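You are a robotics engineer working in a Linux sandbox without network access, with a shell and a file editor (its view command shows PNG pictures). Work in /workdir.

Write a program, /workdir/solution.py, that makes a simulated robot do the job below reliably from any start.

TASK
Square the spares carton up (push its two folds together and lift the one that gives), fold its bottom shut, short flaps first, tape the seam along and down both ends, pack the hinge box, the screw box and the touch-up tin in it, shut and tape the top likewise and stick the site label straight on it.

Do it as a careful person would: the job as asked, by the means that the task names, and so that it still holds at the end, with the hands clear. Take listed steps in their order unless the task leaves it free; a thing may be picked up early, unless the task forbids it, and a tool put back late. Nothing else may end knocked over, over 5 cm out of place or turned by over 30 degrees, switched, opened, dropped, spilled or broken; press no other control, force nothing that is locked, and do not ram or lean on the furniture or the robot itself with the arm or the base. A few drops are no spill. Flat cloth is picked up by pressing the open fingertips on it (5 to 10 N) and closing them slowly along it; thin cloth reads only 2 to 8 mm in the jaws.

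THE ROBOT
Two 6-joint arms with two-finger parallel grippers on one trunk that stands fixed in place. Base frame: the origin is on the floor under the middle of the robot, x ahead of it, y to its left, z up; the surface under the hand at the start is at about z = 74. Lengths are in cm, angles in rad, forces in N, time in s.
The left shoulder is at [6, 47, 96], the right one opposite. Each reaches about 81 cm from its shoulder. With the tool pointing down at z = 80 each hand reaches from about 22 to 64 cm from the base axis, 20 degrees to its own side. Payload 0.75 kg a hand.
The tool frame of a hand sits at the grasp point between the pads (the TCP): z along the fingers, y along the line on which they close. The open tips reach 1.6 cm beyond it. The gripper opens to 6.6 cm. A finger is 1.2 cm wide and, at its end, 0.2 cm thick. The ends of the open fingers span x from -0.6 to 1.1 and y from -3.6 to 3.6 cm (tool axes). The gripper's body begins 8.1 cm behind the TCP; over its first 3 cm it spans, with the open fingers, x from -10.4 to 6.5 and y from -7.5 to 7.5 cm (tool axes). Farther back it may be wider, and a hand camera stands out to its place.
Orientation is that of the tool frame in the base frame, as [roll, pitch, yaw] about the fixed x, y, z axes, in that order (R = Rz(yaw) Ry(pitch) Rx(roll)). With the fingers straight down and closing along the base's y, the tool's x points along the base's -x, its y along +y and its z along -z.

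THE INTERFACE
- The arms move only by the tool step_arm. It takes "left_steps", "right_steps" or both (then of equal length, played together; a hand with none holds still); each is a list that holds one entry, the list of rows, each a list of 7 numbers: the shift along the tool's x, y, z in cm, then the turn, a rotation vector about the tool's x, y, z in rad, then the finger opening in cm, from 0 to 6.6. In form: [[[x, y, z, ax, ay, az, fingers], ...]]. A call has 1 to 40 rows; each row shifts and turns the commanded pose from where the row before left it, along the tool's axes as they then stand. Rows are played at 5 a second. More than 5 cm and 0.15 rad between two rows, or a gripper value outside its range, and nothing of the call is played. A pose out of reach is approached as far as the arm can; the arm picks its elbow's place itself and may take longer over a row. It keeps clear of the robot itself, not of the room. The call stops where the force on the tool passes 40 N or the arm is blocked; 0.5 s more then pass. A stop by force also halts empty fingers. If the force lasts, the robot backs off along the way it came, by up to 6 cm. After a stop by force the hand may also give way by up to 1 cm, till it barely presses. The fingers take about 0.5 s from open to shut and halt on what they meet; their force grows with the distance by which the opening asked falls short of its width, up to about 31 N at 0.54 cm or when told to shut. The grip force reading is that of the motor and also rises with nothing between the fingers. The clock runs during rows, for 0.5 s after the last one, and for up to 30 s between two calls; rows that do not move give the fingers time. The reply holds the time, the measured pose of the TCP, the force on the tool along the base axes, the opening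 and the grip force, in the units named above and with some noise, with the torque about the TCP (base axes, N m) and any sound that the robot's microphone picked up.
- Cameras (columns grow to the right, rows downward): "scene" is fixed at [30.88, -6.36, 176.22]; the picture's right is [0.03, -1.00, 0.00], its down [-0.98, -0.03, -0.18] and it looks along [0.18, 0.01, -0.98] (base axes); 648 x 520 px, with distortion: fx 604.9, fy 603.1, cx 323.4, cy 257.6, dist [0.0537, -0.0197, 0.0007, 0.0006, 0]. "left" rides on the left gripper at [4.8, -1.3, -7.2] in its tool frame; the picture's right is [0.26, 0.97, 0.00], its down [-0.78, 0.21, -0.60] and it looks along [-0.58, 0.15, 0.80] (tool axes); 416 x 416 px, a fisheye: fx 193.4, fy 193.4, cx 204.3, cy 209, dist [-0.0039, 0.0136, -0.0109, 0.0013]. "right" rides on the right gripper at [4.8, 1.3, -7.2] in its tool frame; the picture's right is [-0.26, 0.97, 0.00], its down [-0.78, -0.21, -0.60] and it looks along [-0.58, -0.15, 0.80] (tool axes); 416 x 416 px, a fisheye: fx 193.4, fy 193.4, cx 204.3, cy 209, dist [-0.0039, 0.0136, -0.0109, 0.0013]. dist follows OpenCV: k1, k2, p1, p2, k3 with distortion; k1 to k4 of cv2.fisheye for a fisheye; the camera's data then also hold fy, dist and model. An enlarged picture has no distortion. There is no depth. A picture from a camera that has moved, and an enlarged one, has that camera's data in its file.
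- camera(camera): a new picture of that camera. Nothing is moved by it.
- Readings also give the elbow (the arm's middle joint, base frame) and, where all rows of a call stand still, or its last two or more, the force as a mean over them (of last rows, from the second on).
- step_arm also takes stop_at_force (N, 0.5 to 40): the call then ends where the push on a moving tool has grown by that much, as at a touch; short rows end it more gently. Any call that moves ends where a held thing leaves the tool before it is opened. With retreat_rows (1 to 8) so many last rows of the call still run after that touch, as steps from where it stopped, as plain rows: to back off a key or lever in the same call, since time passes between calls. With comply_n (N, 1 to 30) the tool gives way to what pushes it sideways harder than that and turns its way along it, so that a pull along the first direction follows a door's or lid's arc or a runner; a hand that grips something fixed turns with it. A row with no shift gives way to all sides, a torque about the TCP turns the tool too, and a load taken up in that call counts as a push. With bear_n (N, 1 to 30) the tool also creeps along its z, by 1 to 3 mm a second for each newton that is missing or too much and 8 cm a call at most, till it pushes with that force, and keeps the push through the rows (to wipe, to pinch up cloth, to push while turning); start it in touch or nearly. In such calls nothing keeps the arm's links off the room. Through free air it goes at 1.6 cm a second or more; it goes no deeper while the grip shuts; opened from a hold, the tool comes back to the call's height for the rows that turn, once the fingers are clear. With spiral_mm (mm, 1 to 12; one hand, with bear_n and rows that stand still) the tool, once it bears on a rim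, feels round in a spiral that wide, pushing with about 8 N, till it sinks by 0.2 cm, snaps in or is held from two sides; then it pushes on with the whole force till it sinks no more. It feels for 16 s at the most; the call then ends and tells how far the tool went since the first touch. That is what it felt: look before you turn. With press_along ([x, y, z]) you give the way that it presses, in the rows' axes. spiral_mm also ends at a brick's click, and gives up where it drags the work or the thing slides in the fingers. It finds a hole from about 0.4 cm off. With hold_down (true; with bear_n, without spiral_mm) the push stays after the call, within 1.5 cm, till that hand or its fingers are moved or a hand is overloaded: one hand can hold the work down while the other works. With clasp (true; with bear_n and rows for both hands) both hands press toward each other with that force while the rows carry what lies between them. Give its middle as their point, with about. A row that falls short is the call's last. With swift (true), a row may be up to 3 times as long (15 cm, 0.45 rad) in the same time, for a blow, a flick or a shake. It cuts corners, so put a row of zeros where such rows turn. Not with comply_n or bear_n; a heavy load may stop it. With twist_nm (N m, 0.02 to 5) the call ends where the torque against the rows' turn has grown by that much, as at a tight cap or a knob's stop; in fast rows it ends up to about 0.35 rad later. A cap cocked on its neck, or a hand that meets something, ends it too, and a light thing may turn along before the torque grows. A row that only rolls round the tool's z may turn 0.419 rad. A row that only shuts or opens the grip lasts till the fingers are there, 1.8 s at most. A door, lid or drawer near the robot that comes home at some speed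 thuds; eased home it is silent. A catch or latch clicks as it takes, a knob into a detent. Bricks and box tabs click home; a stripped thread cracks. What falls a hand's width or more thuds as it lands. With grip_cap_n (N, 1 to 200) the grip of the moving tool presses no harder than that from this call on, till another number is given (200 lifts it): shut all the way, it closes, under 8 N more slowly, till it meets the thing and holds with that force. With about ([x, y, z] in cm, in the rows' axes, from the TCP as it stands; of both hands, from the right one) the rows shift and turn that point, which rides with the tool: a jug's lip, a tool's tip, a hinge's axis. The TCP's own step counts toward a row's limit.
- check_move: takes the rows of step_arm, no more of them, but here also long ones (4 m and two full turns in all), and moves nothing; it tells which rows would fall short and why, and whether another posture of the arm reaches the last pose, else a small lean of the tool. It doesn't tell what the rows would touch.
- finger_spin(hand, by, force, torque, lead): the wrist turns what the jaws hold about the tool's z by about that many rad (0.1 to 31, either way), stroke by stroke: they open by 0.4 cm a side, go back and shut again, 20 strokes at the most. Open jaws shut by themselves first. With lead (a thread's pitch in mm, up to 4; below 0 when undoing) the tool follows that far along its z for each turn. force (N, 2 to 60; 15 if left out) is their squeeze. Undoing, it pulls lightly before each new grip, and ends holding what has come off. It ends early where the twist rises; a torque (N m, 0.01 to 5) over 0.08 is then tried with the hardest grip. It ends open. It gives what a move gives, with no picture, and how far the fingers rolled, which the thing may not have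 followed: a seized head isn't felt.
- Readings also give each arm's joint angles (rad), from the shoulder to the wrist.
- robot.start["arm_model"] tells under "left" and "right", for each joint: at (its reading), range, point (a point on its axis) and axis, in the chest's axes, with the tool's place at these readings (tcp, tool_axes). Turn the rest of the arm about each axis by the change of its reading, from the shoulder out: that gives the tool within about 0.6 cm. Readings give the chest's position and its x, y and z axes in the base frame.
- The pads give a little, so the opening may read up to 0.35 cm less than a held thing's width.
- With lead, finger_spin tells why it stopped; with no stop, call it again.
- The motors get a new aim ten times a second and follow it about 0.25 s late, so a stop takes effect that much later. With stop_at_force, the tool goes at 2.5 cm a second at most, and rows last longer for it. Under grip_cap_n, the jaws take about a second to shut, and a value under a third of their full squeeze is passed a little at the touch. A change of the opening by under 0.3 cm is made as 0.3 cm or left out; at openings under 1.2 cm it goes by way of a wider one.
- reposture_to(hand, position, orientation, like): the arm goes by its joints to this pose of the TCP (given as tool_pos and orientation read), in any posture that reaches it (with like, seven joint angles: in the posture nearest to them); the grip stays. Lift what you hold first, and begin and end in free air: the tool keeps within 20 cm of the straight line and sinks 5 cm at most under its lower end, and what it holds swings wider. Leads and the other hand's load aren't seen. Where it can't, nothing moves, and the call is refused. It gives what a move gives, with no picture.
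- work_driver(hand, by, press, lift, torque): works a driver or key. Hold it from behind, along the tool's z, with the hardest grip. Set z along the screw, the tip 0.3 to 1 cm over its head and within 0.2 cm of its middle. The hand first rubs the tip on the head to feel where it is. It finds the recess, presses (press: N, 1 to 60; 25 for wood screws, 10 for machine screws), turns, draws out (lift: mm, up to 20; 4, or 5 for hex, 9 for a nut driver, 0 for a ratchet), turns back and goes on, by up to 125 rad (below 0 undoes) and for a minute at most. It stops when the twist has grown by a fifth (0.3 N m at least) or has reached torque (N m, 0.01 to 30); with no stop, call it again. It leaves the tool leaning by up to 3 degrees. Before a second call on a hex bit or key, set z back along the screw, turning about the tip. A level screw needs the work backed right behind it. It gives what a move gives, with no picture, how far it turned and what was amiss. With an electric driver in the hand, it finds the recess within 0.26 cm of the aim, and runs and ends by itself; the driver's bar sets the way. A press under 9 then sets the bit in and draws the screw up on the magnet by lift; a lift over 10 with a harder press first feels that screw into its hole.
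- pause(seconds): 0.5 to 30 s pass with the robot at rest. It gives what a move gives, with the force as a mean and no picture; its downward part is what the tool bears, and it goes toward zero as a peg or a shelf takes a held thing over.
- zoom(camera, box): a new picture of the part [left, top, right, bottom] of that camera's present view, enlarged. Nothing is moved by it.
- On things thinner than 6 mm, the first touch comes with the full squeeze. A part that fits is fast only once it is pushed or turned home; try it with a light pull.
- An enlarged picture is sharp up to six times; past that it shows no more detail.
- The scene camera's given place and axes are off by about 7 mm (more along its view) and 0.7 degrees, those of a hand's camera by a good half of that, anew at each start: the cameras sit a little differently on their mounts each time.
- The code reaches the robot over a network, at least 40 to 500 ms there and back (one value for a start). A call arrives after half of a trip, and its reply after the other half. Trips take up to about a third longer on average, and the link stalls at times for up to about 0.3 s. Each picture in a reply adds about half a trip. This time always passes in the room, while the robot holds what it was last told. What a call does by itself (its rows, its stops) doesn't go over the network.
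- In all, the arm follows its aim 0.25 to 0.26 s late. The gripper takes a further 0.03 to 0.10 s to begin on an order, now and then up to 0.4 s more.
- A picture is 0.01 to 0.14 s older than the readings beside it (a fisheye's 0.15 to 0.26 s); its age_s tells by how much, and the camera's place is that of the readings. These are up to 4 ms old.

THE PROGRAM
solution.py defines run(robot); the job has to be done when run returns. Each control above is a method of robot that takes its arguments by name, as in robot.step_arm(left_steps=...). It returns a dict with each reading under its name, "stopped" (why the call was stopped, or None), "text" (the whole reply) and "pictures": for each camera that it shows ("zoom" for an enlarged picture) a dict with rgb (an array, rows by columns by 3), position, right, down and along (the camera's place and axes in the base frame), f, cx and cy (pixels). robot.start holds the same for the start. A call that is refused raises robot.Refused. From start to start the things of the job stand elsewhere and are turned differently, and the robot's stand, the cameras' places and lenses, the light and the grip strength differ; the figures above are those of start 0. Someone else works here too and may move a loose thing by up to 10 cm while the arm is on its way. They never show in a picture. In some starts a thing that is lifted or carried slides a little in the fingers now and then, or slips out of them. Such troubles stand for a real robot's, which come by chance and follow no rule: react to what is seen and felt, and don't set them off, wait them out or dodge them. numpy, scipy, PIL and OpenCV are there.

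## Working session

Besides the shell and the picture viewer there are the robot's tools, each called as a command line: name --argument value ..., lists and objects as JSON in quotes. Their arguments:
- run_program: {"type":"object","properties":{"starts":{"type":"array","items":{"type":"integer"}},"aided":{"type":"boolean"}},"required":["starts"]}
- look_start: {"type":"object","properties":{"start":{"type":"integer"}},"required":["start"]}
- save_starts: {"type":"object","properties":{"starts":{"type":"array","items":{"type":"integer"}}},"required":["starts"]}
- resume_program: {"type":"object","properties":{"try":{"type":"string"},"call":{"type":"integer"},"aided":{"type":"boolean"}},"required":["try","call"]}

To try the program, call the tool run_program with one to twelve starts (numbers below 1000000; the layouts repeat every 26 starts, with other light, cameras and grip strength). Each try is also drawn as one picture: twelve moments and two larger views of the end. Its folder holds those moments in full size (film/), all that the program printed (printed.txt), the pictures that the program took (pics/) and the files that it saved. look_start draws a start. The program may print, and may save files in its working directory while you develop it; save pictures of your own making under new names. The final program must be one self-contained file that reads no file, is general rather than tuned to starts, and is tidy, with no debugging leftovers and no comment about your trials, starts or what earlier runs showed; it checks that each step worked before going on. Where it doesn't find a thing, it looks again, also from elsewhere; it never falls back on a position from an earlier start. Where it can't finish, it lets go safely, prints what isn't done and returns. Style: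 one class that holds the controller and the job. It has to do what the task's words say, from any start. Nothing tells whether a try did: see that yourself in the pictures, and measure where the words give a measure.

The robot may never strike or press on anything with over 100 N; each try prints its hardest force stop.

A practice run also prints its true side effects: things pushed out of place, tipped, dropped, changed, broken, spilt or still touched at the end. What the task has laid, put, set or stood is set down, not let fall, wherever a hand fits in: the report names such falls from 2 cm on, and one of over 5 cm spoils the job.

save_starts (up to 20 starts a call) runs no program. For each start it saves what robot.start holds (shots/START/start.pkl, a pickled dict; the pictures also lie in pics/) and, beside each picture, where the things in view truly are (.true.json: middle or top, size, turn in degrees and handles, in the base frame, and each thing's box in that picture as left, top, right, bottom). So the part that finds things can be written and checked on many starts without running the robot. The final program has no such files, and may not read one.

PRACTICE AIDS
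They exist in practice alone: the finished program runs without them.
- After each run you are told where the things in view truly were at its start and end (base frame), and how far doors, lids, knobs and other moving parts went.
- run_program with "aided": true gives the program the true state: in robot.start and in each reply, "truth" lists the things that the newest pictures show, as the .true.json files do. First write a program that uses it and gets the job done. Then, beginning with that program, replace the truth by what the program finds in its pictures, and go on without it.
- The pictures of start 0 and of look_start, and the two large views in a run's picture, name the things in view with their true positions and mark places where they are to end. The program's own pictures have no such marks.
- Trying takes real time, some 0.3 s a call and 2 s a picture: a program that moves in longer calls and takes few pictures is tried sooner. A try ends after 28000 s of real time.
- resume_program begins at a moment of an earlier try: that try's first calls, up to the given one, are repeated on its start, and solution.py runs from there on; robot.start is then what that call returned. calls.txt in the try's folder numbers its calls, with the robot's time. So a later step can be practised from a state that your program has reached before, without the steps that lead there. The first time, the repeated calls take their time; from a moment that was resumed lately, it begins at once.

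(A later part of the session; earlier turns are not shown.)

```bash
cd /workdir/src; cat 25_scripts.py
```

```text
# ---------------------------------------------------------------- the moves
#
# A script is a list of steps. A step holds the arguments of Packer.move. With 'free' its hand finds its own way
# to the pose; 'passes' gives points that the work passes through, 'rests' those on which it comes to stand.
# 'settle' names hands that are then in free air, 'feel' those on the table, 'holding' those with card in their jaws;
# 'sound' is what must be heard, 'load' what the hand carries from this step on.

REMARKS = ('passes', 'rests', 'holding', 'sound', 'settle', 'feel', 'load')
ROLLER = np.array([14.1, -5.2, 3.1])
GUN_BALLS = np.array([(3.65, 0.9, 2.9, 6), (10.5, -2.5, 2.9, 2.9), (14.1, -5.2, 1.5, 1.4), (14.1, -5.2, 4.7, 1.4), (-13.5, -1.75, 2.8, 1.9)])
LABEL_LOAD = dict(NO_LOAD, balls=np.array([(x, -0.27 * z, z, 1.8) for x in (-2.5, 2.5) for z in (5, 10)]))
LABEL_START = np.array([4.1, -4.2, 0])  # over which point of the lid the label's near edge hangs at first
ROLLS = (72, -72, 62, -62, 50, -50)  # how far the gun may be rolled before it is lifted
TWISTS = (0, 5, -5, 10, -10, 15, -15)  # and how far it may be turned on the table
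NEAR_GUN = ('plate', 'carton', 'leaflet')
DEEPEST = {'inverted': 135, 'upright': 127}  # how far the short flaps can be bent in
RESTING = {state: 0.56 * (angle - 9.5) for state, angle in DEEPEST.items()}  # and where they spring back to
TAILS = {'inverted': 4.3, 'upright': 3.6}  # how far down the ends the tape gun's roller goes
PLACES = {'hinge box': (-6.7, -17), 'screw box': (6.7, 17), 'tin': (0, 0)}  # where along the seam each is packed, and the hand's roll there
DRIFT = {'inverted': np.array([0.3, -1, 3.5]), 'upright': np.zeros(3)}  # how the carton gives way while its long flaps are folded
PITCH = 19  # the lean at which the hand's cameras fit between the long flaps
FLAP_OF = {'left': 0, 'right': 1}  # the short flap next to each hand while the seam runs across


def both(make, *values):
    """The poses of both hands for each of the values."""
    return {hand: [make(hand, value) for value in values] for hand in HANDS}


def unloaded(*hands):
    return {hand: np.zeros(3) for hand in hands}


def opened(width, hands=HANDS):
    return {hand: width for hand in hands}


def pinching(frame, along, out, lean, side=1):
    """The hand with a flap between its pads, leaning along the crease."""
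    return frame @ pose([along, 0, out], axes(-Z * cos(lean) - X * sin(lean), side * X))


def nudging(rim, i, angle, along=0, lean=45, swing=0, out=6.5):
    """The hand with its fingertips on the outside of a flap."""
    R = wall(rim, i)[:3, :3] @ Rz(swing) @ axes(Y * sin(lean) - Z * cos(lean), -Y)
    return tip_at(app(flap(rim, i, angle), [along, -0.2, out]), R, (0.6 * np.clip((angle + lean - 90) / 20, -1, 1), 0, 1.6))


def at_fold(spot, hand, across, up, lean, corner=-0.6, facing=1):
    """The hand beside the lying carton, leaning away from it, with a corner of its fingertips at this place."""
    inward = -SIDE[hand] * Y
    R = axes(inward * sin(lean) - Z * cos(lean), facing * inward)
    return placed(spot) @ tip_at([-1.5, across, up], R, (facing * corner, 0, 1.6))


def flat_points(spot):
    return hull(lying([*spot[:3], 2]), 8.6, -18.8, 2)


def dragging(start, end):
    """Presses on the flat carton and draws it along."""
    def pressing(spot, up):
        return tip_at(app(placed(spot), [-2, -11, up]), axes(unit([0.2, 0.15, -1]), -X))
    return [dict(right=pressing(start, 6), jaws={'right': 6.6}, free=True),
            dict(right=[pressing(start, 1.3)] * 2, push={'right': [0 * Z, -12 * Z]}, speed=6),
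            dict(right=pressing(end, 1.3), speed=6, passes=flat_points(end)),
            dict(right=[pressing(end, 1.3), pressing(end, 6)], push=unloaded('right'))]


def landing(hands, jaw):
    """Sets both hands' fingertips on the table, to feel its height; hands gives their poses at a height."""
    return [dict(left=hands('left', 6), jaws={'left': jaw}, free=True), dict(right=hands('right', 6), jaws={'right': jaw}, free=True),
            dict(both(hands, 1), speed=8, settle=HANDS),
            dict(both(hands, 0), push=dict.fromkeys(HANDS, -12 * Z), speed=3, wait=1, feel=HANDS)]


def shifting(start, end, lean=20, facing=1):
    """Takes the flat carton by its two folds and slides it; lean and facing are the left hand's."""
    def beside(hand, spot, away, up):
        style = (lean, -0.6, facing) if hand == 'left' else (3, -0.6, -1)
        return at_fold(spot, hand, -8.5 + SIDE[hand] * (21.6 + away), up, *style)
    way = np.linspace(start[:3], end[:3], 4)
    return landing(lambda hand, up: beside(hand, start, 1.2, up), 5) + [
        dict(both(lambda hand, up: beside(hand, start, 1.2, up), 1), push=unloaded(*HANDS), speed=5),
        dict(both(lambda hand, away: beside(hand, start, away, 0.2), 1, 0), speed=4),
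        dict(push={hand: -4 * SIDE[hand] * Rz(start[2])[:, 1] for hand in HANDS}),
        dict(both(lambda hand, spot: beside(hand, spot, 0, 0.2), *way), speed=7, passes=np.vstack([flat_points(s) for s in way])),
        dict(push=unloaded(*HANDS)),
        dict(both(lambda hand, up: beside(hand, end, 1.5, up), 0.7, 7))]


def arc(spot, angle, radius, press=0.0, lean=28):
    """The right hand on the short wall next to it, as that wall stands at this angle."""
    return at_fold(spot, 'right', -12 - radius * cos(angle) + press * sin(angle), 0.4 + radius * sin(angle) + press * cos(angle), lean, 0.6)


def squeezing(spot, height, force):
    """Pushes the flat carton's folds together, each at the height of its crease."""
    def right(across, up):
        return at_fold(spot, 'right', across, up, 28, 0.6)
    across = Rz(spot[2])[:, 1]
    return landing(lambda hand, up: at_fold(spot, hand, *((13.6, up, 20) if hand == 'left' else (-31, up, 28))), 4) + [
        dict(right=right(-29.8, height + 0.9), push={'left': -16 * Z, 'right': 0 * Z}, speed=4),
        dict(right=right(-29.6, height + 0.2), speed=3, settle=['right']),
        dict(right=[right(-29.5, height), right(-28.4, height)], speed=2, passes=flat_points(spot)),
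        dict(push={'left': -16 * Z - 0.4 * force * across, 'right': force * across}, wait=1)]


def levering(spot):
    """Lifts the right fold while it is still pushed."""
    across = Rz(spot[2])[:, 1]
    return [dict(right=arc(spot, 7, 16.5), speed=3),
            dict(right=[arc(spot, angle, 16.5) for angle in (13, 24, 35)], speed=4,
                 push={'left': [-14 * Z - 0.4 * force * across for force in (10, 6, 4)], 'right': [force * across for force in (10, 6, 4)]})]


def lowering(spot):
    """Lays the lifted fold down again."""
    return [dict(right=[arc(spot, angle, 16.4) for angle in (24, 13, 3)], push={'left': -8 * Z}, speed=5),
            dict(push=unloaded(*HANDS)),
            dict(left=[at_fold(spot, 'left', 14.5, up, 20) for up in (1, 7)], right=[at_fold(spot, 'right', -31, up, 28) for up in (2, 7)])]


def raising(spot):
    """Swings the right fold up and far beyond square, as the card springs back."""
    return [dict(left=at_fold(spot, 'left', 13.6, -0.1, 40), right=arc(spot, 45, 16.4, -0.2), push={'left': -8 * Z, 'right': 0 * Z}, speed=5),
            dict(right=[arc(spot, angle, 16.4, -0.3) for angle in (60, 75, 90)], speed=6),
            dict(push=unloaded('left')),
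            dict(left=[at_fold(spot, 'left', 15.5, 1, 40), at_fold(spot, 'left', 30, 19, 30)]),
            dict(right=[arc(spot, angle, 16.7, 0.2 * (angle > 120)) for angle in range(100, 141, 10)], speed=7,
                 passes=np.vstack([hull(lying([*spot[:3], angle]), 8.6, -18.8, angle) for angle in (110, 135)])),
            dict(right=[arc(spot, angle, 15, 0.6, 28 if angle > 110 else 45) for angle in range(135, 59, -15)], speed=8),
            dict(right=shifted(arc(spot, 60, 18, -2, 45), 8 * Z))]


def standing_up(spot, turn, end):
    """Pinches the short bottom flaps of the lying carton and stands it on its top flaps; turn is where it turns (x, y, lift)."""
    def hands(hand, rim, angle, out=6, lean=38):
        return pinching(flap(rim, FLAP_OF[hand], angle, 93), 2.5 * SIDE[hand], out, -lean * SIDE[hand], SIDE[hand])

    def first(hand, away):
        place = app(flap(lying(spot), FLAP_OF[hand], 0, spot[3]), [2.5 * SIDE[hand], 0, 6])
        return back(pose(place, hands(hand, square, 0)[:3, :3]), away) @ pose(R=Ry(2.5 * away))

    def turned(angle):
        x, y, yaw = np.array([turn[0], turn[1], end[2] - 90]) + max(0, 1 - angle / 45) * (middle - [turn[0], turn[1], end[2] - 90])
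        height = TABLE + 2 + 13.7 * sin(angle) + 8.9 * cos(angle) + turn[2] * sin(angle)
        return pose([x, y, height], Rz(yaw) @ Ry(angle)) @ pose(-5.1 * X, np.column_stack([Y, -Z, -X]))

    middle = np.r_[app(lying(spot), -5.1 * Z)[:2], spot[2]]
    square, down = lying([*middle, 90]), placed(end, RIM['inverted'] + 0.1)
    way = [turned(angle) for angle in range(15, 91, 15)] + [shifted(down, 1.2 * Z)]
    return [dict(left=first('left', 6), jaws={'left': 3.5}, free=True), dict(right=first('right', 6), jaws={'right': 3.5}, free=True),
            dict(both(first, 0), speed=6),
            dict(jaws=opened(0), wait=3, grip_cap_n=200, holding=HANDS),
            dict(both(lambda hand, rim: hands(hand, rim, -10), turned(0)), speed=5),
            dict(both(lambda hand, rim: hands(hand, rim, -20), *way), speed=10, passes=np.vstack([hull(rim, 8.6, -18.8) for rim in way])),
            dict(both(lambda hand, angle: hands(hand, down, angle), -20, -5), speed=4, rests=footprint(end)),
            dict(jaws=opened(4), wait=3),
            dict(both(lambda hand, out: hands(hand, down, -5, out, 22), 11.5))]


def squaring(spot):
    """All that is done to the carton where it lies."""
    return squeezing(spot, 0.9, 17) + levering(spot) + raising(spot) + standing_up(np.r_[spot, 76], (38, -2, 0), (40, -2, 90))[:3]


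def creasing(state, spot):
    """Bends both short flaps in so far that they stay nearly shut; it takes the pads' grip to keep the tube from shearing."""
    def hands(hand, angle):
        side, pitch = SIDE[hand], np.interp(angle, (70, 115), (0, PITCH))
        R = wall(rim, FLAP_OF[hand], spot[3])[:3, :3] @ Rx(np.interp(angle, (0, 90), (12, 20)))
        return tip_at(app(flap(rim, FLAP_OF[hand], angle, spot[3]), [-1.4 * side * pitch / PITCH, -0.2, 6.8]),
                      R @ axes(-side * X * sin(pitch) - Z * cos(pitch), side * X), (0, 2 * side, 1.6))

    def bending(angles):
        return {hand: [flap(rim, FLAP_OF[hand], angle)[:3, 1] * np.interp(angle, (first, 20, 135), (0, 3, 8)) for angle in angles] for hand in HANDS}
    rim, first = placed(spot, RIM[state]), min(5, *np.r_[spot, 0, 0][4:6]) - 13
    down, up = np.linspace(first, DEEPEST[state], 11), np.linspace(DEEPEST[state] - 15, 50, 5)
    return [dict(left=back(hands('left', first), 6), jaws={'left': 4}, free=True), dict(right=back(hands('right', first), 6), jaws={'right': 4}, free=True),
            dict(both(hands, *down), push=bending(down), speed=10),
            dict(both(hands, *up), push=bending([70, 20, first]), speed=10),
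            dict(both(lambda hand, away: back(hands(hand, 50), away), 7))]


def carrying(state, start, end, lift):
    """Moves the carton by its upright long flaps."""
    def hands(hand, spot, up=0.0, away=0):
        return back(pinching(flap(placed(spot, RIM[state] + up), 2 + (hand == 'left'), 0), 4, 6.5, 35 if hand == 'left' else 10), away)
    way, bottom = np.linspace(start[:3], end[:3], 5), TABLE - RIM[state]
    return [dict(left=hands('left', start, 0, 6), jaws={'left': 4}, free=True), dict(right=hands('right', start, 0, 6), jaws={'right': 4}, free=True),
            dict(both(hands, start), speed=8),
            dict(jaws=opened(0), wait=3, grip_cap_n=200, holding=HANDS),
            dict(both(lambda hand, spot: hands(hand, spot, lift), *way), speed=10,
                 passes=np.vstack([hull(placed(spot, RIM[state]), 8.6, bottom) for spot in way[1:]])),
            dict(both(lambda hand, spot: hands(hand, spot, 0.1), end), speed=4, rests=footprint(end)),
            dict(jaws=opened(3.5), wait=3),
            dict(both(lambda hand, away: hands(hand, end, 0, away), 6))]


def tucking(rim, rest):
    """The right hand's spread fingers hold both short flaps down while the left hand folds the left long flap over them."""
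    def pinch(angle):
        return pinching(flap(rim, 3, angle), 9.5, 6.3, 65)

    def wedge(up):
        return rim @ tip_at([0, 1.5, up], axes(-Z - 0.2 * (up > 8) * Y, Y))
    flare = (8.95 - 8.6 * sin(rest)) / math.tan(math.radians(21))
    return [dict(left=back(pinch(0), 6), jaws={'left': 4}, free=True), dict(right=wedge(10), jaws={'right': 3.5}, free=True),
            dict(left=pinch(0), speed=8),
            dict(jaws={'left': 0}, wait=3, grip_cap_n=200, holding=['left']),
            dict(right=wedge(8.6 * cos(rest) - 0.4 - flare), speed=8),
            dict(jaws={'right': 6.6}, wait=4),
            dict(right=wedge(-flare - 0.9), speed=3),
            dict(left=[pinch(angle) for angle in (10, 20, 30, 40)], push={'left': -5 * Z}, speed=5),
            dict(jaws={'right': 3}, push={'left': -2.5 * Z}, wait=2),
            dict(right=wedge(11), speed=10),
            dict(right=nudging(rim, 2, -25, 1, out=9), jaws={'right': 0}, free=True),
            dict(left=[pinch(angle) for angle in (50, 60, 71)], push={'left': -2.5 * Z}, speed=6),
            dict(left=[pinch(angle) for angle in (55, 40)], push=unloaded('left'), speed=6),
            dict(jaws={'left': 3}, wait=3),
            dict(left=back(pinch(40), 6))]


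def closing(rim, lean=45, swing=0):
    """Folds both long flaps down and leaves the left hand's spread fingers holding them; lean and swing are the right hand's."""
    def left(*angles):
        return [nudging(rim, 3, angle, swing=35) for angle in angles]

    def right(*angles):
        return [nudging(rim, 2, angle, 1, lean, swing) for angle in angles]

    def straddle(angle):
        return tip_at(app(flap(rim, 3, angle), [5, -0.3, 6.3]) + 2.45 * across, rim[:3, :3] @ axes(-X - Z, -Z), (0.6, 0, 1.6))
    across = rim[:3, 1]
    return [dict(left=left(-5)[0], jaws={'left': 0}, free=True), dict(right=right(-25)[0], jaws={'right': 0}, free=True),
            dict(left=left(15, 30, 45, 60, 75, 90), right=right(-20, -10, -3, 3, 5, 5), speed=6),
            dict(push={'left': -22 * Z}),
            dict(right=right(20, 35, 50, 65, 80, 90), speed=6,
                 push={'right': [-a * across - b * Z for a, b in ((6, 2), (6, 4), (5, 6), (3, 8), (1, 9), (0, 18))],
                       'left': [a * across - 22 * Z for a in (3, 3, 3, 2, 0, 0)]}),
            dict(left=left(75, 60, 35, 15), push=unloaded('left'), speed=8),
            dict(left=[shifted(left(15)[0], 4 * Z), shifted(straddle(30), 6 * Z), straddle(30)], jaws={'left': 4.6}),
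            dict(left=[straddle(angle) for angle in (50, 65, 80, 90)], speed=6,
                 push={'left': [a * across - b * Z for a, b in ((1, 1), (2, 4), (1, 8), (0, 12))]}),
            dict(right=back(right(90)[0], 8), push={'right': 0 * Z, 'left': -26 * Z})]


def taping(state, spot, grip, far, near, swing=0):
    """Rolls the gun up the far end, along the seam and down the near end; the left hand keeps the carton still.

    Far and near are its slopes at the two ends. It has to lie well back there, or the push would prise the jaws open.
    Swing brings the wrist nearer at the far end.
    """
    def roller(along, up, slope, tilt=0):
        R = Rz(np.interp(along, (-11, -5), (-swing, 0))) @ Rx(tilt) @ axes(Y, -X * cos(slope) - Z * sin(slope))
        return rim @ tip_at([along, 0, up], R, ROLLER) @ grip

    def lifted(*marks):
        return dict(right=[roller(*mark) for mark in marks], push=unloaded('right'), speed=6)

    def pressed(force, marks, sound='rip'):
        return [dict(right=roller(*mark), push={'right': rim[:3, :3] @ force}, speed=5, sound=sound) for mark in marks]

    def seam(first, last):
        return pressed(-8 * Z, [(min(cell + 0.4, 1.06 * cell + 0.6), 1.3, 79 - cell) for cell in range(first, last + 1, 2)])

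    def end(along, depth):
        slope = max(15, near - 3 * (TAILS[state] - depth))
        return along, -depth, slope, min(16, 1.3 * (slope - 15))
    rim = placed(spot, RIM[state])
    hold = nudging(rim, 3, 90, 3, 52, 10, 2.5)
    return [dict(right=roller(-16, -5, far - 12), free=True, load=gun_load(grip)),
            dict(lifted((-14.4, -TAILS[state] - 0.4, far - 3)), settle=['right']),
            *pressed(8 * X, [(-13.6, up, far) for up in (-TAILS[state] - 0.2, -2, -0.3)]),
            lifted((-13.9, -0.3, far - 2), (-14, 2.2, far - 14), (-11.2, 2.4, 90)),
            *seam(-11, -3),
            dict(push=unloaded('left')),
            dict(left=back(hold, 5), jaws={'left': 0}, free=True), dict(left=hold, speed=8),
            dict(push={'left': -26 * Z}),
            *seam(-1, 11),
            lifted((11.7, 1.9, 67), (14.4, 2, 35), end(14.6, 0.6)),
            *pressed(-7 * X, [end(13.6, depth) for depth in (0.6, 2.2)]), *pressed(-7 * X, [end(13.6, TAILS[state])], ''),
            dict(lifted(end(13.9, TAILS[state]), (17, -2, 42), (21, 0, 55), (19, 4, 62)), sound='snap'),
            dict(push=unloaded('left')), dict(left=back(hold, 7))]


def gun_grip(turn=0):
    """The hand on the gun's handle, close to the roll, in the gun's frame."""
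    return pose(HANDLE, Rz(turn) @ Rx(180))


def tipped(spot, roll, up=0):
    """The gun rolled on to its edge and drawn within reach. Lifted flat, it would swing nose down between the pads."""
    way = (shoulder('right') - placed(spot)[:3, 3]) * [1, 1, 0]
    step = abs(sin(roll)) * (6.1 * Z + max(0, norm(way) - 44) * unit(way)) + up * Z
    return shifted(placed(spot) @ pose((HANDLE - Rx(roll) @ HANDLE) * Y, Rx(roll)), step)


def fetching(spot, turn, roll):
    """The right hand takes the gun, rolls it on to its edge and lifts it."""
    grip = gun_grip(turn)
    return [dict(right=tipped(spot, 0, 10) @ grip, jaws={'right': 5.5}, free=True), dict(right=[tipped(spot, 0, up) @ grip for up in (5, 0)], speed=8),
            dict(jaws={'right': 0}, wait=3, grip_cap_n=200),
            dict(right=[tipped(spot, share * roll) @ grip for share in (0.25, 0.5, 0.75, 1)] + [tipped(spot, roll, 8) @ grip], speed=8, load=gun_load(grip))]


def returning(spot, grip, roll):
    """Lays the gun down where it was."""
    return [dict(right=tipped(spot, roll, 8) @ grip, free=True),
            dict(right=[tipped(spot, share * roll, 0.3) @ grip for share in (1, 0.75, 0.5, 0.25, 0)], speed=8),
            dict(right=tipped(spot, 0) @ grip, load=NO_LOAD),
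            dict(jaws={'right': 5.5}, wait=3),
            dict(right=tipped(spot, 0, 10) @ grip)]


def gun_load(grip):
    held = inv(grip)
    return {'balls': carried(held, GUN_BALLS), 'point': app(held, ROLLER), 'weight': 3.5, 'middle': app(held, [2, 0, 2.9]), 'dip': 0.4}


def taking(name, spot, hold, draw, tilt):
    """The left hand takes one of the goods with this hold and lifts it, after drawing it aside. Tilted, it reaches farther."""
    T = placed(spot, TABLE + abs(tilt) / 30) @ hold @ pose(R=Rx(tilt))
    box = np.array(list(itertools.product(np.linspace(-0.5, 0.5, 5), (-0.5, 0.5), (0.5, 1)))) * GOODS[name]
    return [dict(left=shifted(T, 9 * Z), jaws={'left': 6.6}, free=True),
            dict(left=[shifted(T, 4 * Z), T], speed=8),
            dict(jaws={'left': 0}, wait=6, grip_cap_n=15),
            dict(left=[shifted(T, draw + 0.6 * Z), shifted(T, draw + 8 * Z)], speed=10, passes=app(placed(spot), box) + draw + 2 * Z)]


def goods_hold(along, turn, pitch):
    return pose(R=Rz(turn)) @ pose([along, 0, 2.4], axes(X * sin(pitch) - Z * cos(pitch), -X))


def goods_load(name, hold):
    length, width, height = GOODS[name]
    balls = np.array([(x, 0, height / 2, 0.58 * width) for x in np.linspace(width - length, length - width, 3) / 2])
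    return dict(NO_LOAD, balls=carried(inv(hold), balls), weight=1.5)


def setting_down(way, width):
    """The left hand lowers what it holds through these poses, lets go and goes back the same way."""
    return [dict(left=way[0], free=True), dict(left=way[1:-1], speed=10), dict(left=way[-1], speed=4),
            dict(left=way[-1], jaws={'left': width + 1.1}, wait=3, load=NO_LOAD),
            dict(left=[back(way[-1], 3), *way[-3::-1]], speed=10)]


def parking(name, spot, hold):
    return setting_down([placed(spot, TABLE + up) @ hold for up in (8, 5, 2, 0.15)], GOODS[name][1])


def packing(name, spot, height=2.4):
    """Lowers one of the goods, held at this height over its bottom, between the upright flaps."""
    def hand(share, up):
        along, roll = np.multiply(PLACES[name], share)
        place = [along, -1.4, up + height * cos(roll) + GOODS[name][1] / 2 * abs(sin(roll))]
        return placed(spot, TABLE + 1) @ pose(place, Ry(-roll) @ Rz(-90) @ axes(X * sin(PITCH) - Z * cos(PITCH), -X))
    return setting_down([hand(0, 20), hand(0.3, 12), hand(0.9, 6), hand(1, 2), hand(1, 0)], GOODS[name][1])


def peeling(spot, turn):
    """The left hand takes the label by the end that overhangs its feeder and draws it off."""
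    def hand(away, up, short=0):
        return back(placed(spot, LABEL_HEIGHT) @ pose([-4.55 - away, 0, up], Rz(turn) @ axes(X * cos(20) - Z * sin(20), Y)), 1.6 + short)
    return [dict(left=hand(0, 0, 7), jaws={'left': 2.6}, free=True), dict(left=hand(0, 0, 2), speed=5, settle=['left']), dict(left=hand(0, 0), speed=4),
            dict(jaws={'left': 0}, wait=3, grip_cap_n=200),
            dict(left=[hand(2, 0.3), hand(5, 0.8), hand(9, 2), hand(12, 5)], speed=6),
            dict(left=hand(12, 14), speed=8, load=LABEL_LOAD)]


def clasping(hand, pivot, roll, slope, away=0.0, twist=0):
    """The hand against a long wall of the shut carton, which is rolled about the line between the hands."""
    inward = SIDE[hand] * Y
    R = Ry(twist) @ axes(inward * cos(slope) - Z * sin(slope), Z)
    return pivot @ pose(R=Ry(roll)) @ tip_at(-inward * (8.9 + away + 0.6 * abs(sin(slope))), R)


def sliding(start, end):
    """Turns the shut, inverted carton on the table between both hands."""
    def hands(hand, spot, away=0):
        pivot = placed(spot, RIM['inverted'] - 6) @ pose(4 * SIDE[hand] * X)
        return clasping(hand, pivot, *((np.clip(180 - spot[2], 0, 25), 55) if hand == 'left' else (0, 35)), away)
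    way = np.linspace(start[:3], end[:3], 3)
    return [dict(left=hands('left', start, 3), jaws={'left': 5.5}, free=True), dict(right=hands('right', start, 3), jaws={'right': 5.5}, free=True),
            dict(both(hands, *way), speed=5, passes=hull(placed(end), 18.8, 0), rests=footprint(end)),
            dict(both(lambda hand, away: hands(hand, end, away), 3))]


def flipping(start, end, twist=30):
    """Clasps the inverted carton by its long walls and turns it over in the air.

    The hands are twisted against each other, so that the carton cannot swing between two of the fingertips.
    """
    def hands(hand, frame, roll=0, away=0):
        return clasping(hand, frame, roll, 6 * cos(roll + twist * SIDE[hand]), away, twist * SIDE[hand])
    pivot, high, rolls = placed(start, RIM['inverted'] - 6.7), placed(end, 94), range(0, 181, 15)
    swept = [hull(high @ pose(R=Ry(roll)) @ pose(6.7 * Z), 0, -18.8) for roll in rolls[::2]]
    return [dict(left=hands('left', pivot, 0, 2.5), jaws={'left': 6}, free=True), dict(right=hands('right', pivot, 0, 2.5), jaws={'right': 6}, free=True),
            dict(both(hands, pivot), speed=5),
            dict(push={hand: 11 * SIDE[hand] * pivot[:3, 1] for hand in HANDS}),
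            dict(both(hands, shifted(pivot, 3.3 * Z)), speed=8),
            dict(both(lambda hand, roll: hands(hand, high, roll), *rolls), speed=10, passes=np.vstack(swept)),
            dict(both(lambda hand, height: hands(hand, placed(end, height), 180), 84, 80.9), speed=6,
                 rests=footprint(end), passes=hull(placed(end), 19, 0)),
            dict(push=unloaded(*HANDS)),
            dict(both(lambda hand, away: hands(hand, placed(end, 82), 180, away), 3), speed=6)]


def on_label(rim, along, across, up=0.0):
    """The right hand with its fingertips on the label."""
    return rim @ tip_at([along, LABEL_START[1] + across, up], axes(-Z * cos(33) - Y * sin(33), Y), (0.6, 0, 1.6))


def stroking(rim, across, between=()):
    """Rubs along the label from its far end; the steps between are done halfway."""
    return [dict(right=[on_label(rim, -5, across, up) for up in (1.5, 0)], speed=7), dict(push={'right': -8 * Z}),
            dict(right=on_label(rim, 1, across), speed=3), *between, dict(right=on_label(rim, 5.2, across), speed=3),
            dict(right=[on_label(rim, 5.2, across, up) for up in (0, 2)], push=unloaded('right'), speed=7)]


def labelling(rim, grip=np.eye(4)):
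    """Lays the label on the lid, far end first, and lets go while the right hand holds it down; grip makes up for how it hangs."""
    def lay(along, up):
        return rim @ pose(LABEL_START + [along, 0, up]) @ grip @ pose(R=axes(-X * cos(20) - Z * sin(20), -Y))
    return [dict(left=lay(0, 11), free=True), dict(left=lay(0, 7.8), speed=6),
            dict(left=[lay(0, 5.5), lay(1, 3.5), lay(1.6, 1.2)], speed=4),
            dict(right=on_label(rim, -5, 0, 5), jaws={'right': 0}, free=True),
            *stroking(rim, 0, [dict(left=lay(1.6, 1.8), jaws={'left': 1.4}, wait=2, load=NO_LOAD),
                               dict(left=lay(5, 1.8), speed=2), dict(left=[lay(7, 3), lay(7, 8)], speed=6)])]


def smoothing(rim):
    return [dict(right=on_label(rim, -5, 0, 5), jaws={'right': 0}, free=True), *stroking(rim, 2.6), *stroking(rim, -2.6),
            dict(right=on_label(rim, 5.2, -2.6, 8))]
```

```bash
cd /workdir/src; cat 40_motion.py 45_planning.py
```

```text
class Packer:
    """Drives the two soft arms in true space, looks at the work and does the job."""

    def __init__(self, robot):
        self.robot, self.now = robot, robot.start
        self.errors = {'left': np.zeros(18), 'right': np.zeros(18), 'scene': np.zeros(6), 'known': np.zeros(6)}
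        self.q = {h: self.joints(h) for h in HANDS}
        self.sent = {h: pose(self.reading(h)[:3, 3], DOWN) for h in HANDS}
        self.jaw = {h: 6.6 for h in HANDS}
        self.trail = {h: np.zeros(6) for h in HANDS}
        self.push = {h: np.zeros(3) for h in HANDS}
        self.load = {h: NO_LOAD for h in HANDS}
        self.obstacles, self.planned = dict(STAND), {}
        self.grey, self.spots, self.stations = {}, {}, {}
        self.edges, self.zone, self.grip_on_gun = None, np.zeros((0, 4)), None
        self.state, self.in_hand, self.latest, self.heard = 'flat', None, [], []
        self.rest = dict.fromkeys(HANDS, REST)

    # ------------------------------------------------------------ readings

    def call(self, name, **arguments):
        try:
            reply = getattr(self.robot, name)(**arguments)
        except self.robot.Refused as refusal:
            raise RuntimeError(f'{name} was refused: {refusal}')
        if 'left_tool_pos' in reply:
            self.now = reply
        self.heard += re.findall(r'\w+', ' '.join(re.findall('heard: (.*)', reply['text'])))
        return reply

    def reading(self, hand):
        return pose(self.now[hand + '_tool_pos'], Rotation.from_euler('xyz', self.now[hand + '_orientation']).as_matrix())

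    def motors(self, hand):
        rough = np.delete(self.now[hand + '_joint angles'], 2)
        return ik_near(hand, self.reading(hand), rough)[0] if abs(rough[4]) > 0.1 and rough[2] > 0.3 else rough

    def joints(self, hand):
        return self.motors(hand) + self.errors[hand][:6]

    def place(self, hand, q):
        return footing(hand, self.errors[hand]) @ fk(hand, q)

    def tool(self, hand):
        return self.place(hand, self.joints(hand))

    def aim(self, hand):
        return self.place(hand, self.q[hand])

    def width(self, hand):
        return self.now[hand + '_gripper_width']

    # ------------------------------------------------------------ moving

    def room(self, hand, q):
        """How far the nearest joint is from its stop."""
        motors = q - self.errors[hand][:6]
        return min((motors - LIMITS[:, 0]).min(), (LIMITS[:, 1] - motors).min())

    def posture(self, hand, T, flipped=False, near=None):
        T = inv(footing(hand, self.errors[hand])) @ T
        q, spare = ik(hand, T, flipped) if near is None else ik_near(hand, T, near)
        if spare < 0.3 or self.room(hand, q) < 0.03:
            raise RuntimeError(f'the {hand} hand cannot reach {T[:3, 3].round()}')
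        return q

    def rows(self, keys, pushes, speed):
        """For each hand, rows of joint angles and push that run through its key poses (straight) or key postures."""
        paths = {h: [np.r_[self.q[h], self.push[h]]] for h in keys}
        for i in range(max(map(len, keys.values()))):
            count, excess = 1, 2
            while excess > 1.001:
                parts, excess = {}, 0
                for h in keys:
                    goal, q, push = keys[h][min(i, len(keys[h]) - 1)], paths[h][-1][:6], paths[h][-1][6:]
                    qs = [q]
                    for t in np.arange(1, count + 1) / count:
                        qs.append(q + (goal - q) * t if goal.ndim == 1 else self.posture(h, blend(self.place(h, q), goal, t), near=qs[-1]))
                    final = fk(h, qs[-1])[:3, :3].T @ pushes[h][min(i, len(pushes[h]) - 1)] if h in pushes else push
                    parts[h] = np.hstack([qs, np.linspace(push, final, count + 1)])[1:]
                    excess = max(excess, norm(final - push) / count / 2.5)
                    for a, b in zip(qs, qs[1:]):
                        step, turn = apart(fk(h, a), fk(h, b))
                        excess = max(excess, step / min(speed / 5, 3.8), turn / min(speed / 60, 0.115), np.abs(b - a).max() / 0.2)
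                if count > 300:
                    raise RuntimeError('a path runs through a singular posture')
                count = max(count + 1, math.ceil(count * excess))
            for h in keys:
                paths[h] += list(parts[h])
        return paths

    def order(self, hand, row, change):
        """The pose to ask for so that the soft arm comes to rest at the row's joint angles with the row's push."""
        q, load = row[:6], self.load[hand]
        self.trail[hand] = np.clip(self.trail[hand] + change[:6] / 0.003, -1, 1)
        down = TRAIL_DOWN + np.eye(6)[1] * 0.028 * max(0.0, math.sin(q[1] + CRANK + 0.1))
        friction = self.trail[hand] * np.where(self.trail[hand] > 0, TRAIL_UP, down)
        bend = give(hand, q, row[6:], load['point']) + give(hand, q, load['weight'] * fk(hand, q)[2, :3], load['middle'])
        return fk(hand, q - self.errors[hand][:6] + bend + friction)

    def move(self, left=None, right=None, speed=18.0, jaws=None, push=None, wait=0, **options):
        """Moves through poses or postures; push gives the force that each hand is to exert at each of them."""
        keys = {h: [k] if isinstance(k, np.ndarray) else list(k) for h, k in zip(HANDS, (left, right)) if k is not None}
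        pushes = {h: np.atleast_2d(force) for h, force in (push or {}).items()}
        for h in [*(jaws or {}), *pushes]:
            keys.setdefault(h, [self.q[h]])
        paths = {h: path + path[-1:] * wait for h, path in self.rows(keys, pushes, speed).items()}
        self.jaw.update(jaws or {})
        total = min(map(len, paths.values())) - 1
        for first in range(0, total, 40):
            last = min(total, first + 40)
            orders, steps = {h: [self.sent[h]] for h in paths}, {h + '_steps': [[]] for h in paths}
            for (h, path), i in itertools.product(paths.items(), range(first, last)):
                A, B = orders[h][-1], self.order(h, path[i + 1], path[i + 1] - path[i])
                step, turn = apart(A, B)
                orders[h].append(blend(A, B, 1 / max(1, step / 4.95, turn / 0.149)))
                D = inv(A) @ orders[h][-1]
                steps[h + '_steps'][0].append(np.r_[D[:3, 3], rotvec(D[:3, :3]), self.jaw[h]].tolist())
            reply = self.call('step_arm', **steps, **options)
            if reply['stopped'] or 'out of reach' in reply['text']:
                self.catch_up(reply['text'], orders)
                raise RuntimeError('a move ended early: ' + (reply['stopped'] or 'out of reach'))
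            for h, path in paths.items():
                self.sent[h], self.q[h], self.push[h] = orders[h][-1], path[last][:6], path[last][6:]

    def catch_up(self, text, orders):
        """Finds out where the commands stand after a call that ended early."""
        for h in HANDS:
            here = self.reading(h)
            if 'now the measured one' in text:
                self.sent[h] = here
            elif h in orders:
                way = [blend(A, B, t) for A, B in zip(orders[h], orders[h][1:]) for t in np.linspace(0, 1, 11)]
                self.sent[h] = min(way, key=lambda T: np.dot(apart(T, here), (1, 3)))
            else:
                continue
            self.q[h], self.push[h] = self.joints(h), np.zeros(3)

    def grip(self, hands, width, **options):
        self.move(jaws={h: width for h in hands}, wait=3, **options)

    def relax(self, *hands):
        self.move(push={h: np.zeros(3) for h in hands})

    def settle(self, *hands):
        """In free air: takes what the hands are off their aim out of the moves that follow."""
        for h in hands:
            self.sent[h] = self.reading(h) @ inv(fk(h, self.q[h] - self.errors[h][:6])) @ self.sent[h]

    def reposture(self, hand, q):
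        """Goes by the joints, as a wrist has to in order to flip over."""
        motors = q - self.errors[hand][:6]
        T = fk(hand, motors)
        reply = self.call('reposture_to', hand=hand, position=T[:3, 3].tolist(), like=np.insert(motors, 2, 0).tolist(),
                          orientation=Rotation.from_matrix(T[:3, :3]).as_euler('xyz').tolist())
        if reply['stopped']:
            self.catch_up(reply['text'], {hand: [self.reading(hand)] * 2})
            raise RuntimeError('a move ended early: ' + reply['stopped'])
        self.sent[hand], self.q[hand] = T, q

    # ------------------------------------------------------------ finding a free way

    def balls(self, hand, q, jaw=None, load=None):
        T, elbow, wrist = links(hand, q)
        own = np.vstack([hand_balls(hand, self.jaw[hand] if jaw is None else jaw), (load or self.load[hand])['balls']])
        forearm = np.column_stack([np.linspace(wrist, elbow, 8), np.full(8, 3.6)])
        return carried(footing(hand, self.errors[hand]), np.vstack([carried(T, own), forearm]))

    def route(self, hand, goal, jaw, margin=2.5):
        """Postures up to the goal that keep clear of everything known, less so only near a tight start or end."""
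        start, other = self.q[hand], self.balls(OTHER[hand], self.q[OTHER[hand]])
        low, high = LIMITS.T + self.errors[hand][:6] + [[0.1], [-0.1]]
        (low if goal[4] > 0 else high)[4] = math.copysign(0.25, goal[4])

        def body(q):
            return self.balls(hand, q, jaw)

        def distances(balls):
            return np.array([gap_between(balls, other)] + [gap(balls, o) for o in self.obstacles.values()])

        def dip(q):
            return abs(fk(hand, q)[2, 2])

        load, ends = self.load[hand], [(body(q), distances(body(q)) - 0.25) for q in (start, goal)]
        steepest, weakest = max(load['dip'], dip(start) + 0.04, dip(goal) + 0.04), min(0, strength(hand, start, load['weight']))

        def free(q):
            balls = body(q)
            need = np.min([slack + 0.2 * norm((balls - end)[:, :3]).max() for end, slack in ends], axis=0)
            return np.all(distances(balls) >= np.minimum(need, margin)) and strength(hand, q, load['weight']) > weakest and dip(q) <= steepest

        def clear(a, b):
            count = math.ceil((norm((body(a) - body(b))[:, :3]).max() + 5 * np.abs(a - b).max()) / 1.5) + 1
            return all(free(a + (b - a) * i / count) for i in sorted(range(1, count + 1), key=lambda i: i * 0.618 % 1))

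        def tree(q):
            T = fk(hand, q)
            ways = [[q]]
            for step in (-4 * T[:3, 2], -8 * T[:3, 2], 6 * Z, 12 * Z, 22 * Z, 8 * Z - 5 * T[:3, 2],
                         8 * unit(shoulder(hand) - T[:3, 3]) - 8 * T[:3, 2]):
                out, spare = ik_near(hand, shifted(T, step), q)
                if spare > 1 and np.all(out > low) and np.all(out < high) and clear(q, out):
                    ways.append([q, out])
            return ways

        def shortcut(way):
            if len(way) == 1:
                return []
            i = next(i for i in range(len(way) - 1, 0, -1) if i == 1 or clear(way[0], way[i]))
            return [way[i]] + shortcut(way[i:])

        if clear(start, goal):
            return [goal]
        trees, random = (tree(start), tree(goal)), np.random.default_rng(0)
        for a, b in sorted(itertools.product(*trees), key=lambda pair: np.abs(pair[0][-1] - pair[1][-1]) @ SWEEP):
            if clear(a[-1], b[-1]):
                return shortcut(a + b[::-1])
        for i in range(1500):
            aim = np.clip(start + random.random() * (goal - start) + random.normal(0, 0.25 + i / 1500, 6), low, high)
            way = min(trees[i % 2], key=lambda w: np.abs(w[-1] - aim) @ SWEEP)
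            new = way[-1] + (aim - way[-1]) * min(1, 25 / (np.abs(way[-1] - aim) @ SWEEP))
            if clear(way[-1], new):
                trees[i % 2].append(way + [new])
                for rest in sorted(trees[1 - i % 2], key=lambda w: np.abs(w[-1] - new) @ SWEEP)[:2]:
                    if clear(new, rest[-1]):
                        return shortcut((way + [new] + rest[::-1])[::-1 if i % 2 else 1])
        raise RuntimeError(f'no free way for the {hand} hand')

    def travel(self, hand, goal, jaw=None, **options):
        """Goes through free air to a pose or posture, round all that is known."""
        goal = goal if goal.ndim == 1 else self.posture(hand, goal)
        jaw = self.jaw[hand] if jaw is None else jaw
        if goal[4] * self.q[hand][4] < 0:
            roll, bend = (goal + self.q[hand])[[3, 5]] / 2, 0.3 * np.sign(goal[4])
            self.travel(hand, np.array([0.35, -0.6, 2.1, roll[0], -bend, roll[1]]), jaw)
            self.reposture(hand, np.array([0.35, -0.6, 2.1, roll[0], bend, roll[1]]))
        self.move(**{hand: self.route(hand, goal, max(jaw, self.jaw[hand]))}, jaws={hand: jaw}, wait=1, **options)
        self.settle(hand)


    # ------------------------------------------------------------ planning

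    def trace(self, script):
        """Follows a script on paper: the postures for its free steps, what each pose has to spare (cm) and the balls that it sweeps."""
        postures, spares, swept = {}, [], []
        for hand in HANDS:
            runs, jaw, load = [], self.jaw[hand], self.load[hand]
            for number, step in enumerate(script):
                jaw, poses = step.get('jaws', {}).get(hand, jaw), step.get(hand, [])
                for T in [poses] if isinstance(poses, np.ndarray) else poses:
                    load = step.get('load', load)
                    if step.get('free') or not runs:
                        runs.append((number, []))
                    runs[-1][1].append((inv(footing(hand, self.errors[hand])) @ T, jaw, load))
            for number, run in runs:
                qs, spare = self.chain(hand, [T for T, _, _ in run], 0)
                if min(spare) < 1:
                    qs, spare = max((qs, spare), self.chain(hand, [T for T, _, _ in run], 1), key=lambda option: np.minimum(option[1], 1).sum())
                postures[number] = qs[0]
                for room, q, (_, jaw, load) in zip(spare, qs, run):
                    swept.append(self.balls(hand, q, jaw, load))
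                    spares.append(min(room, strength(hand, q, load['weight']), gap(swept[-1], STAND['plate']) + 1.6))
        for points in (step['passes'] for step in script if 'passes' in step):
            swept.append(np.column_stack([points, np.zeros(len(points))]))
        return postures, spares, swept

    def chain(self, hand, poses, flipped):
        qs, spare = [ik(hand, poses[0], flipped)[0]], []
        for T in poses:
            q, reach = ik_near(hand, T, qs[-1])
            qs.append(q)
            bend = (q[4] - np.array([0, self.errors[hand][4]])) * (-1 if flipped else 1)
            spare.append(min(reach + 0.3, 25 * self.room(hand, q), np.interp(bend.min(), (-2, 0.07, 0.14, 0.27, 2), (-40, 0.6, 0.8, 2, 40))))
        return qs[1:], spare

    def margins(self, script, names):
        """All that a script has to spare: in reach, from these obstacles and on the table's top."""
        _, spares, swept = self.trace(script)
        starts, balls = np.cumsum([0] + [len(b) for b in swept[:-1]]), np.vstack(swept)
        clear = np.min([gaps(balls, obstacle) for name, obstacle in (self.obstacles | self.planned).items() if name in names], axis=0)
        support = [step['rests'][:, 0].min() - self.edges[0] + 3.5 for step in script if 'rests' in step]
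        return np.r_[spares, np.minimum.reduceat(clear, starts), support]

    def arrange(self, script, usual):
        """The values (x, y, yaw, ...) near the usual ones that leave the script most room."""
        def values(x):
            return np.array(usual) + (x - 10) * np.array([2, 2, 4, 2, 2, 2])[:len(x)]

        def shortfalls(x):
            return np.r_[np.maximum(0, 2 - self.margins(script(values(x)), FIXED)) ** 1.5, 0.1 * (x - 10)]
        results = []
        for first in ((0, 0), (-2, -2), (0, -3), (-1, 2), (0, 4)):
            results.append(least_squares(shortfalls, 10 + np.pad(first, (0, len(usual) - 2)), diff_step=0.003, x_scale=0.1,
                                         xtol=0.003, ftol=0.02, max_nfev=12))
            if results[-1].fun.max() < 2.5:
                break
        return values(min(results, key=lambda result: result.cost).x)

    def choose(self, script, options, names):
        """The first of the options that leaves the script room enough, else the one that leaves most; and that room."""
        best = (None, -99)
        for option in options:
            best = max(best, (option, self.margins(script(*option), names).min()), key=lambda pair: pair[1])
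            if best[1] > 0.8:
                break
        return best

    def best(self, script, options, names=('plate', 'label', 'leaflet')):
        return script(*self.choose(script, options, names)[0])

    def play(self, script, first=0, last=None):
        """Carries out a script, or this part of it."""
        postures, spares, _ = self.trace(script)
        if min(spares, default=1) < 0.6:
            raise RuntimeError('the work is out of reach')
        shifts, self.heard = dict.fromkeys(HANDS, 0 * Z), []
        for number, step in list(enumerate(script))[first:last]:
            hand = 'left' if 'left' in step else 'right'
            self.load[hand] = step.get('load', self.load[hand])
            if step.get('free'):
                jaw = step.get('jaws', self.jaw)[hand]
                if jaw != self.jaw[hand] or np.abs(postures[number] - self.q[hand]) @ SWEEP > 5:
                    self.travel(hand, postures[number], jaw)
            else:
                self.move(**{key: [shifted(T, shifts[key]) for T in np.reshape(value, (-1, 4, 4))] if key in HANDS else value
                             for key, value in step.items() if key not in REMARKS})
            self.settle(*step.get('settle', ()))
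            for hand in step.get('feel', ()):
                shifts[hand] = (self.tool(hand) - self.aim(hand))[2, 3] * Z
                if shifts[hand][2] > 0.4:
                    raise RuntimeError(f'the {hand} hand did not come down to the table')
            if any(not 0.05 < self.width(hand) < 0.9 for hand in step.get('holding', ())):
                raise RuntimeError('a flap is not in the jaws')
            if step.get('sound') == 'rip':
                shifts['right'] = self.coax(script[number - 1], step, shifts['right'])
            elif step.get('sound') and step['sound'] not in self.heard:
                raise RuntimeError('the tape did not ' + step['sound'])

    def coax(self, before, step, shift):
        """Till the tape is heard to take, rolls over the last stretch again, harder and farther to each side; gives the shift that it took."""
        T, force = step['right'], step['push']['right']
        start = before['right'] if 'sound' in before else T
        across, first = (T @ inv(self.grip_on_gun))[:3, 2], shift
        for gain, aside in ((1.25, 0), (1.25, 1.1), (1.25, -1.1), (1.5, 0), (1.4, 2.2), (1.4, -2.2)):
            if 'rip' in self.heard:
                break
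            old, shift = shift, first + aside * across
            way = [shifted(T, old), shifted(start, shift - 0.5 * unit(force)), shifted(start, shift), shifted(blend(start, T, 1.2), shift)]
            self.move(right=way, push={'right': np.outer((0, 0, gain, gain), force)}, speed=5)
        if 'rip' not in self.heard:
            raise RuntimeError('the tape does not take')
        self.heard = []
        return shift
```

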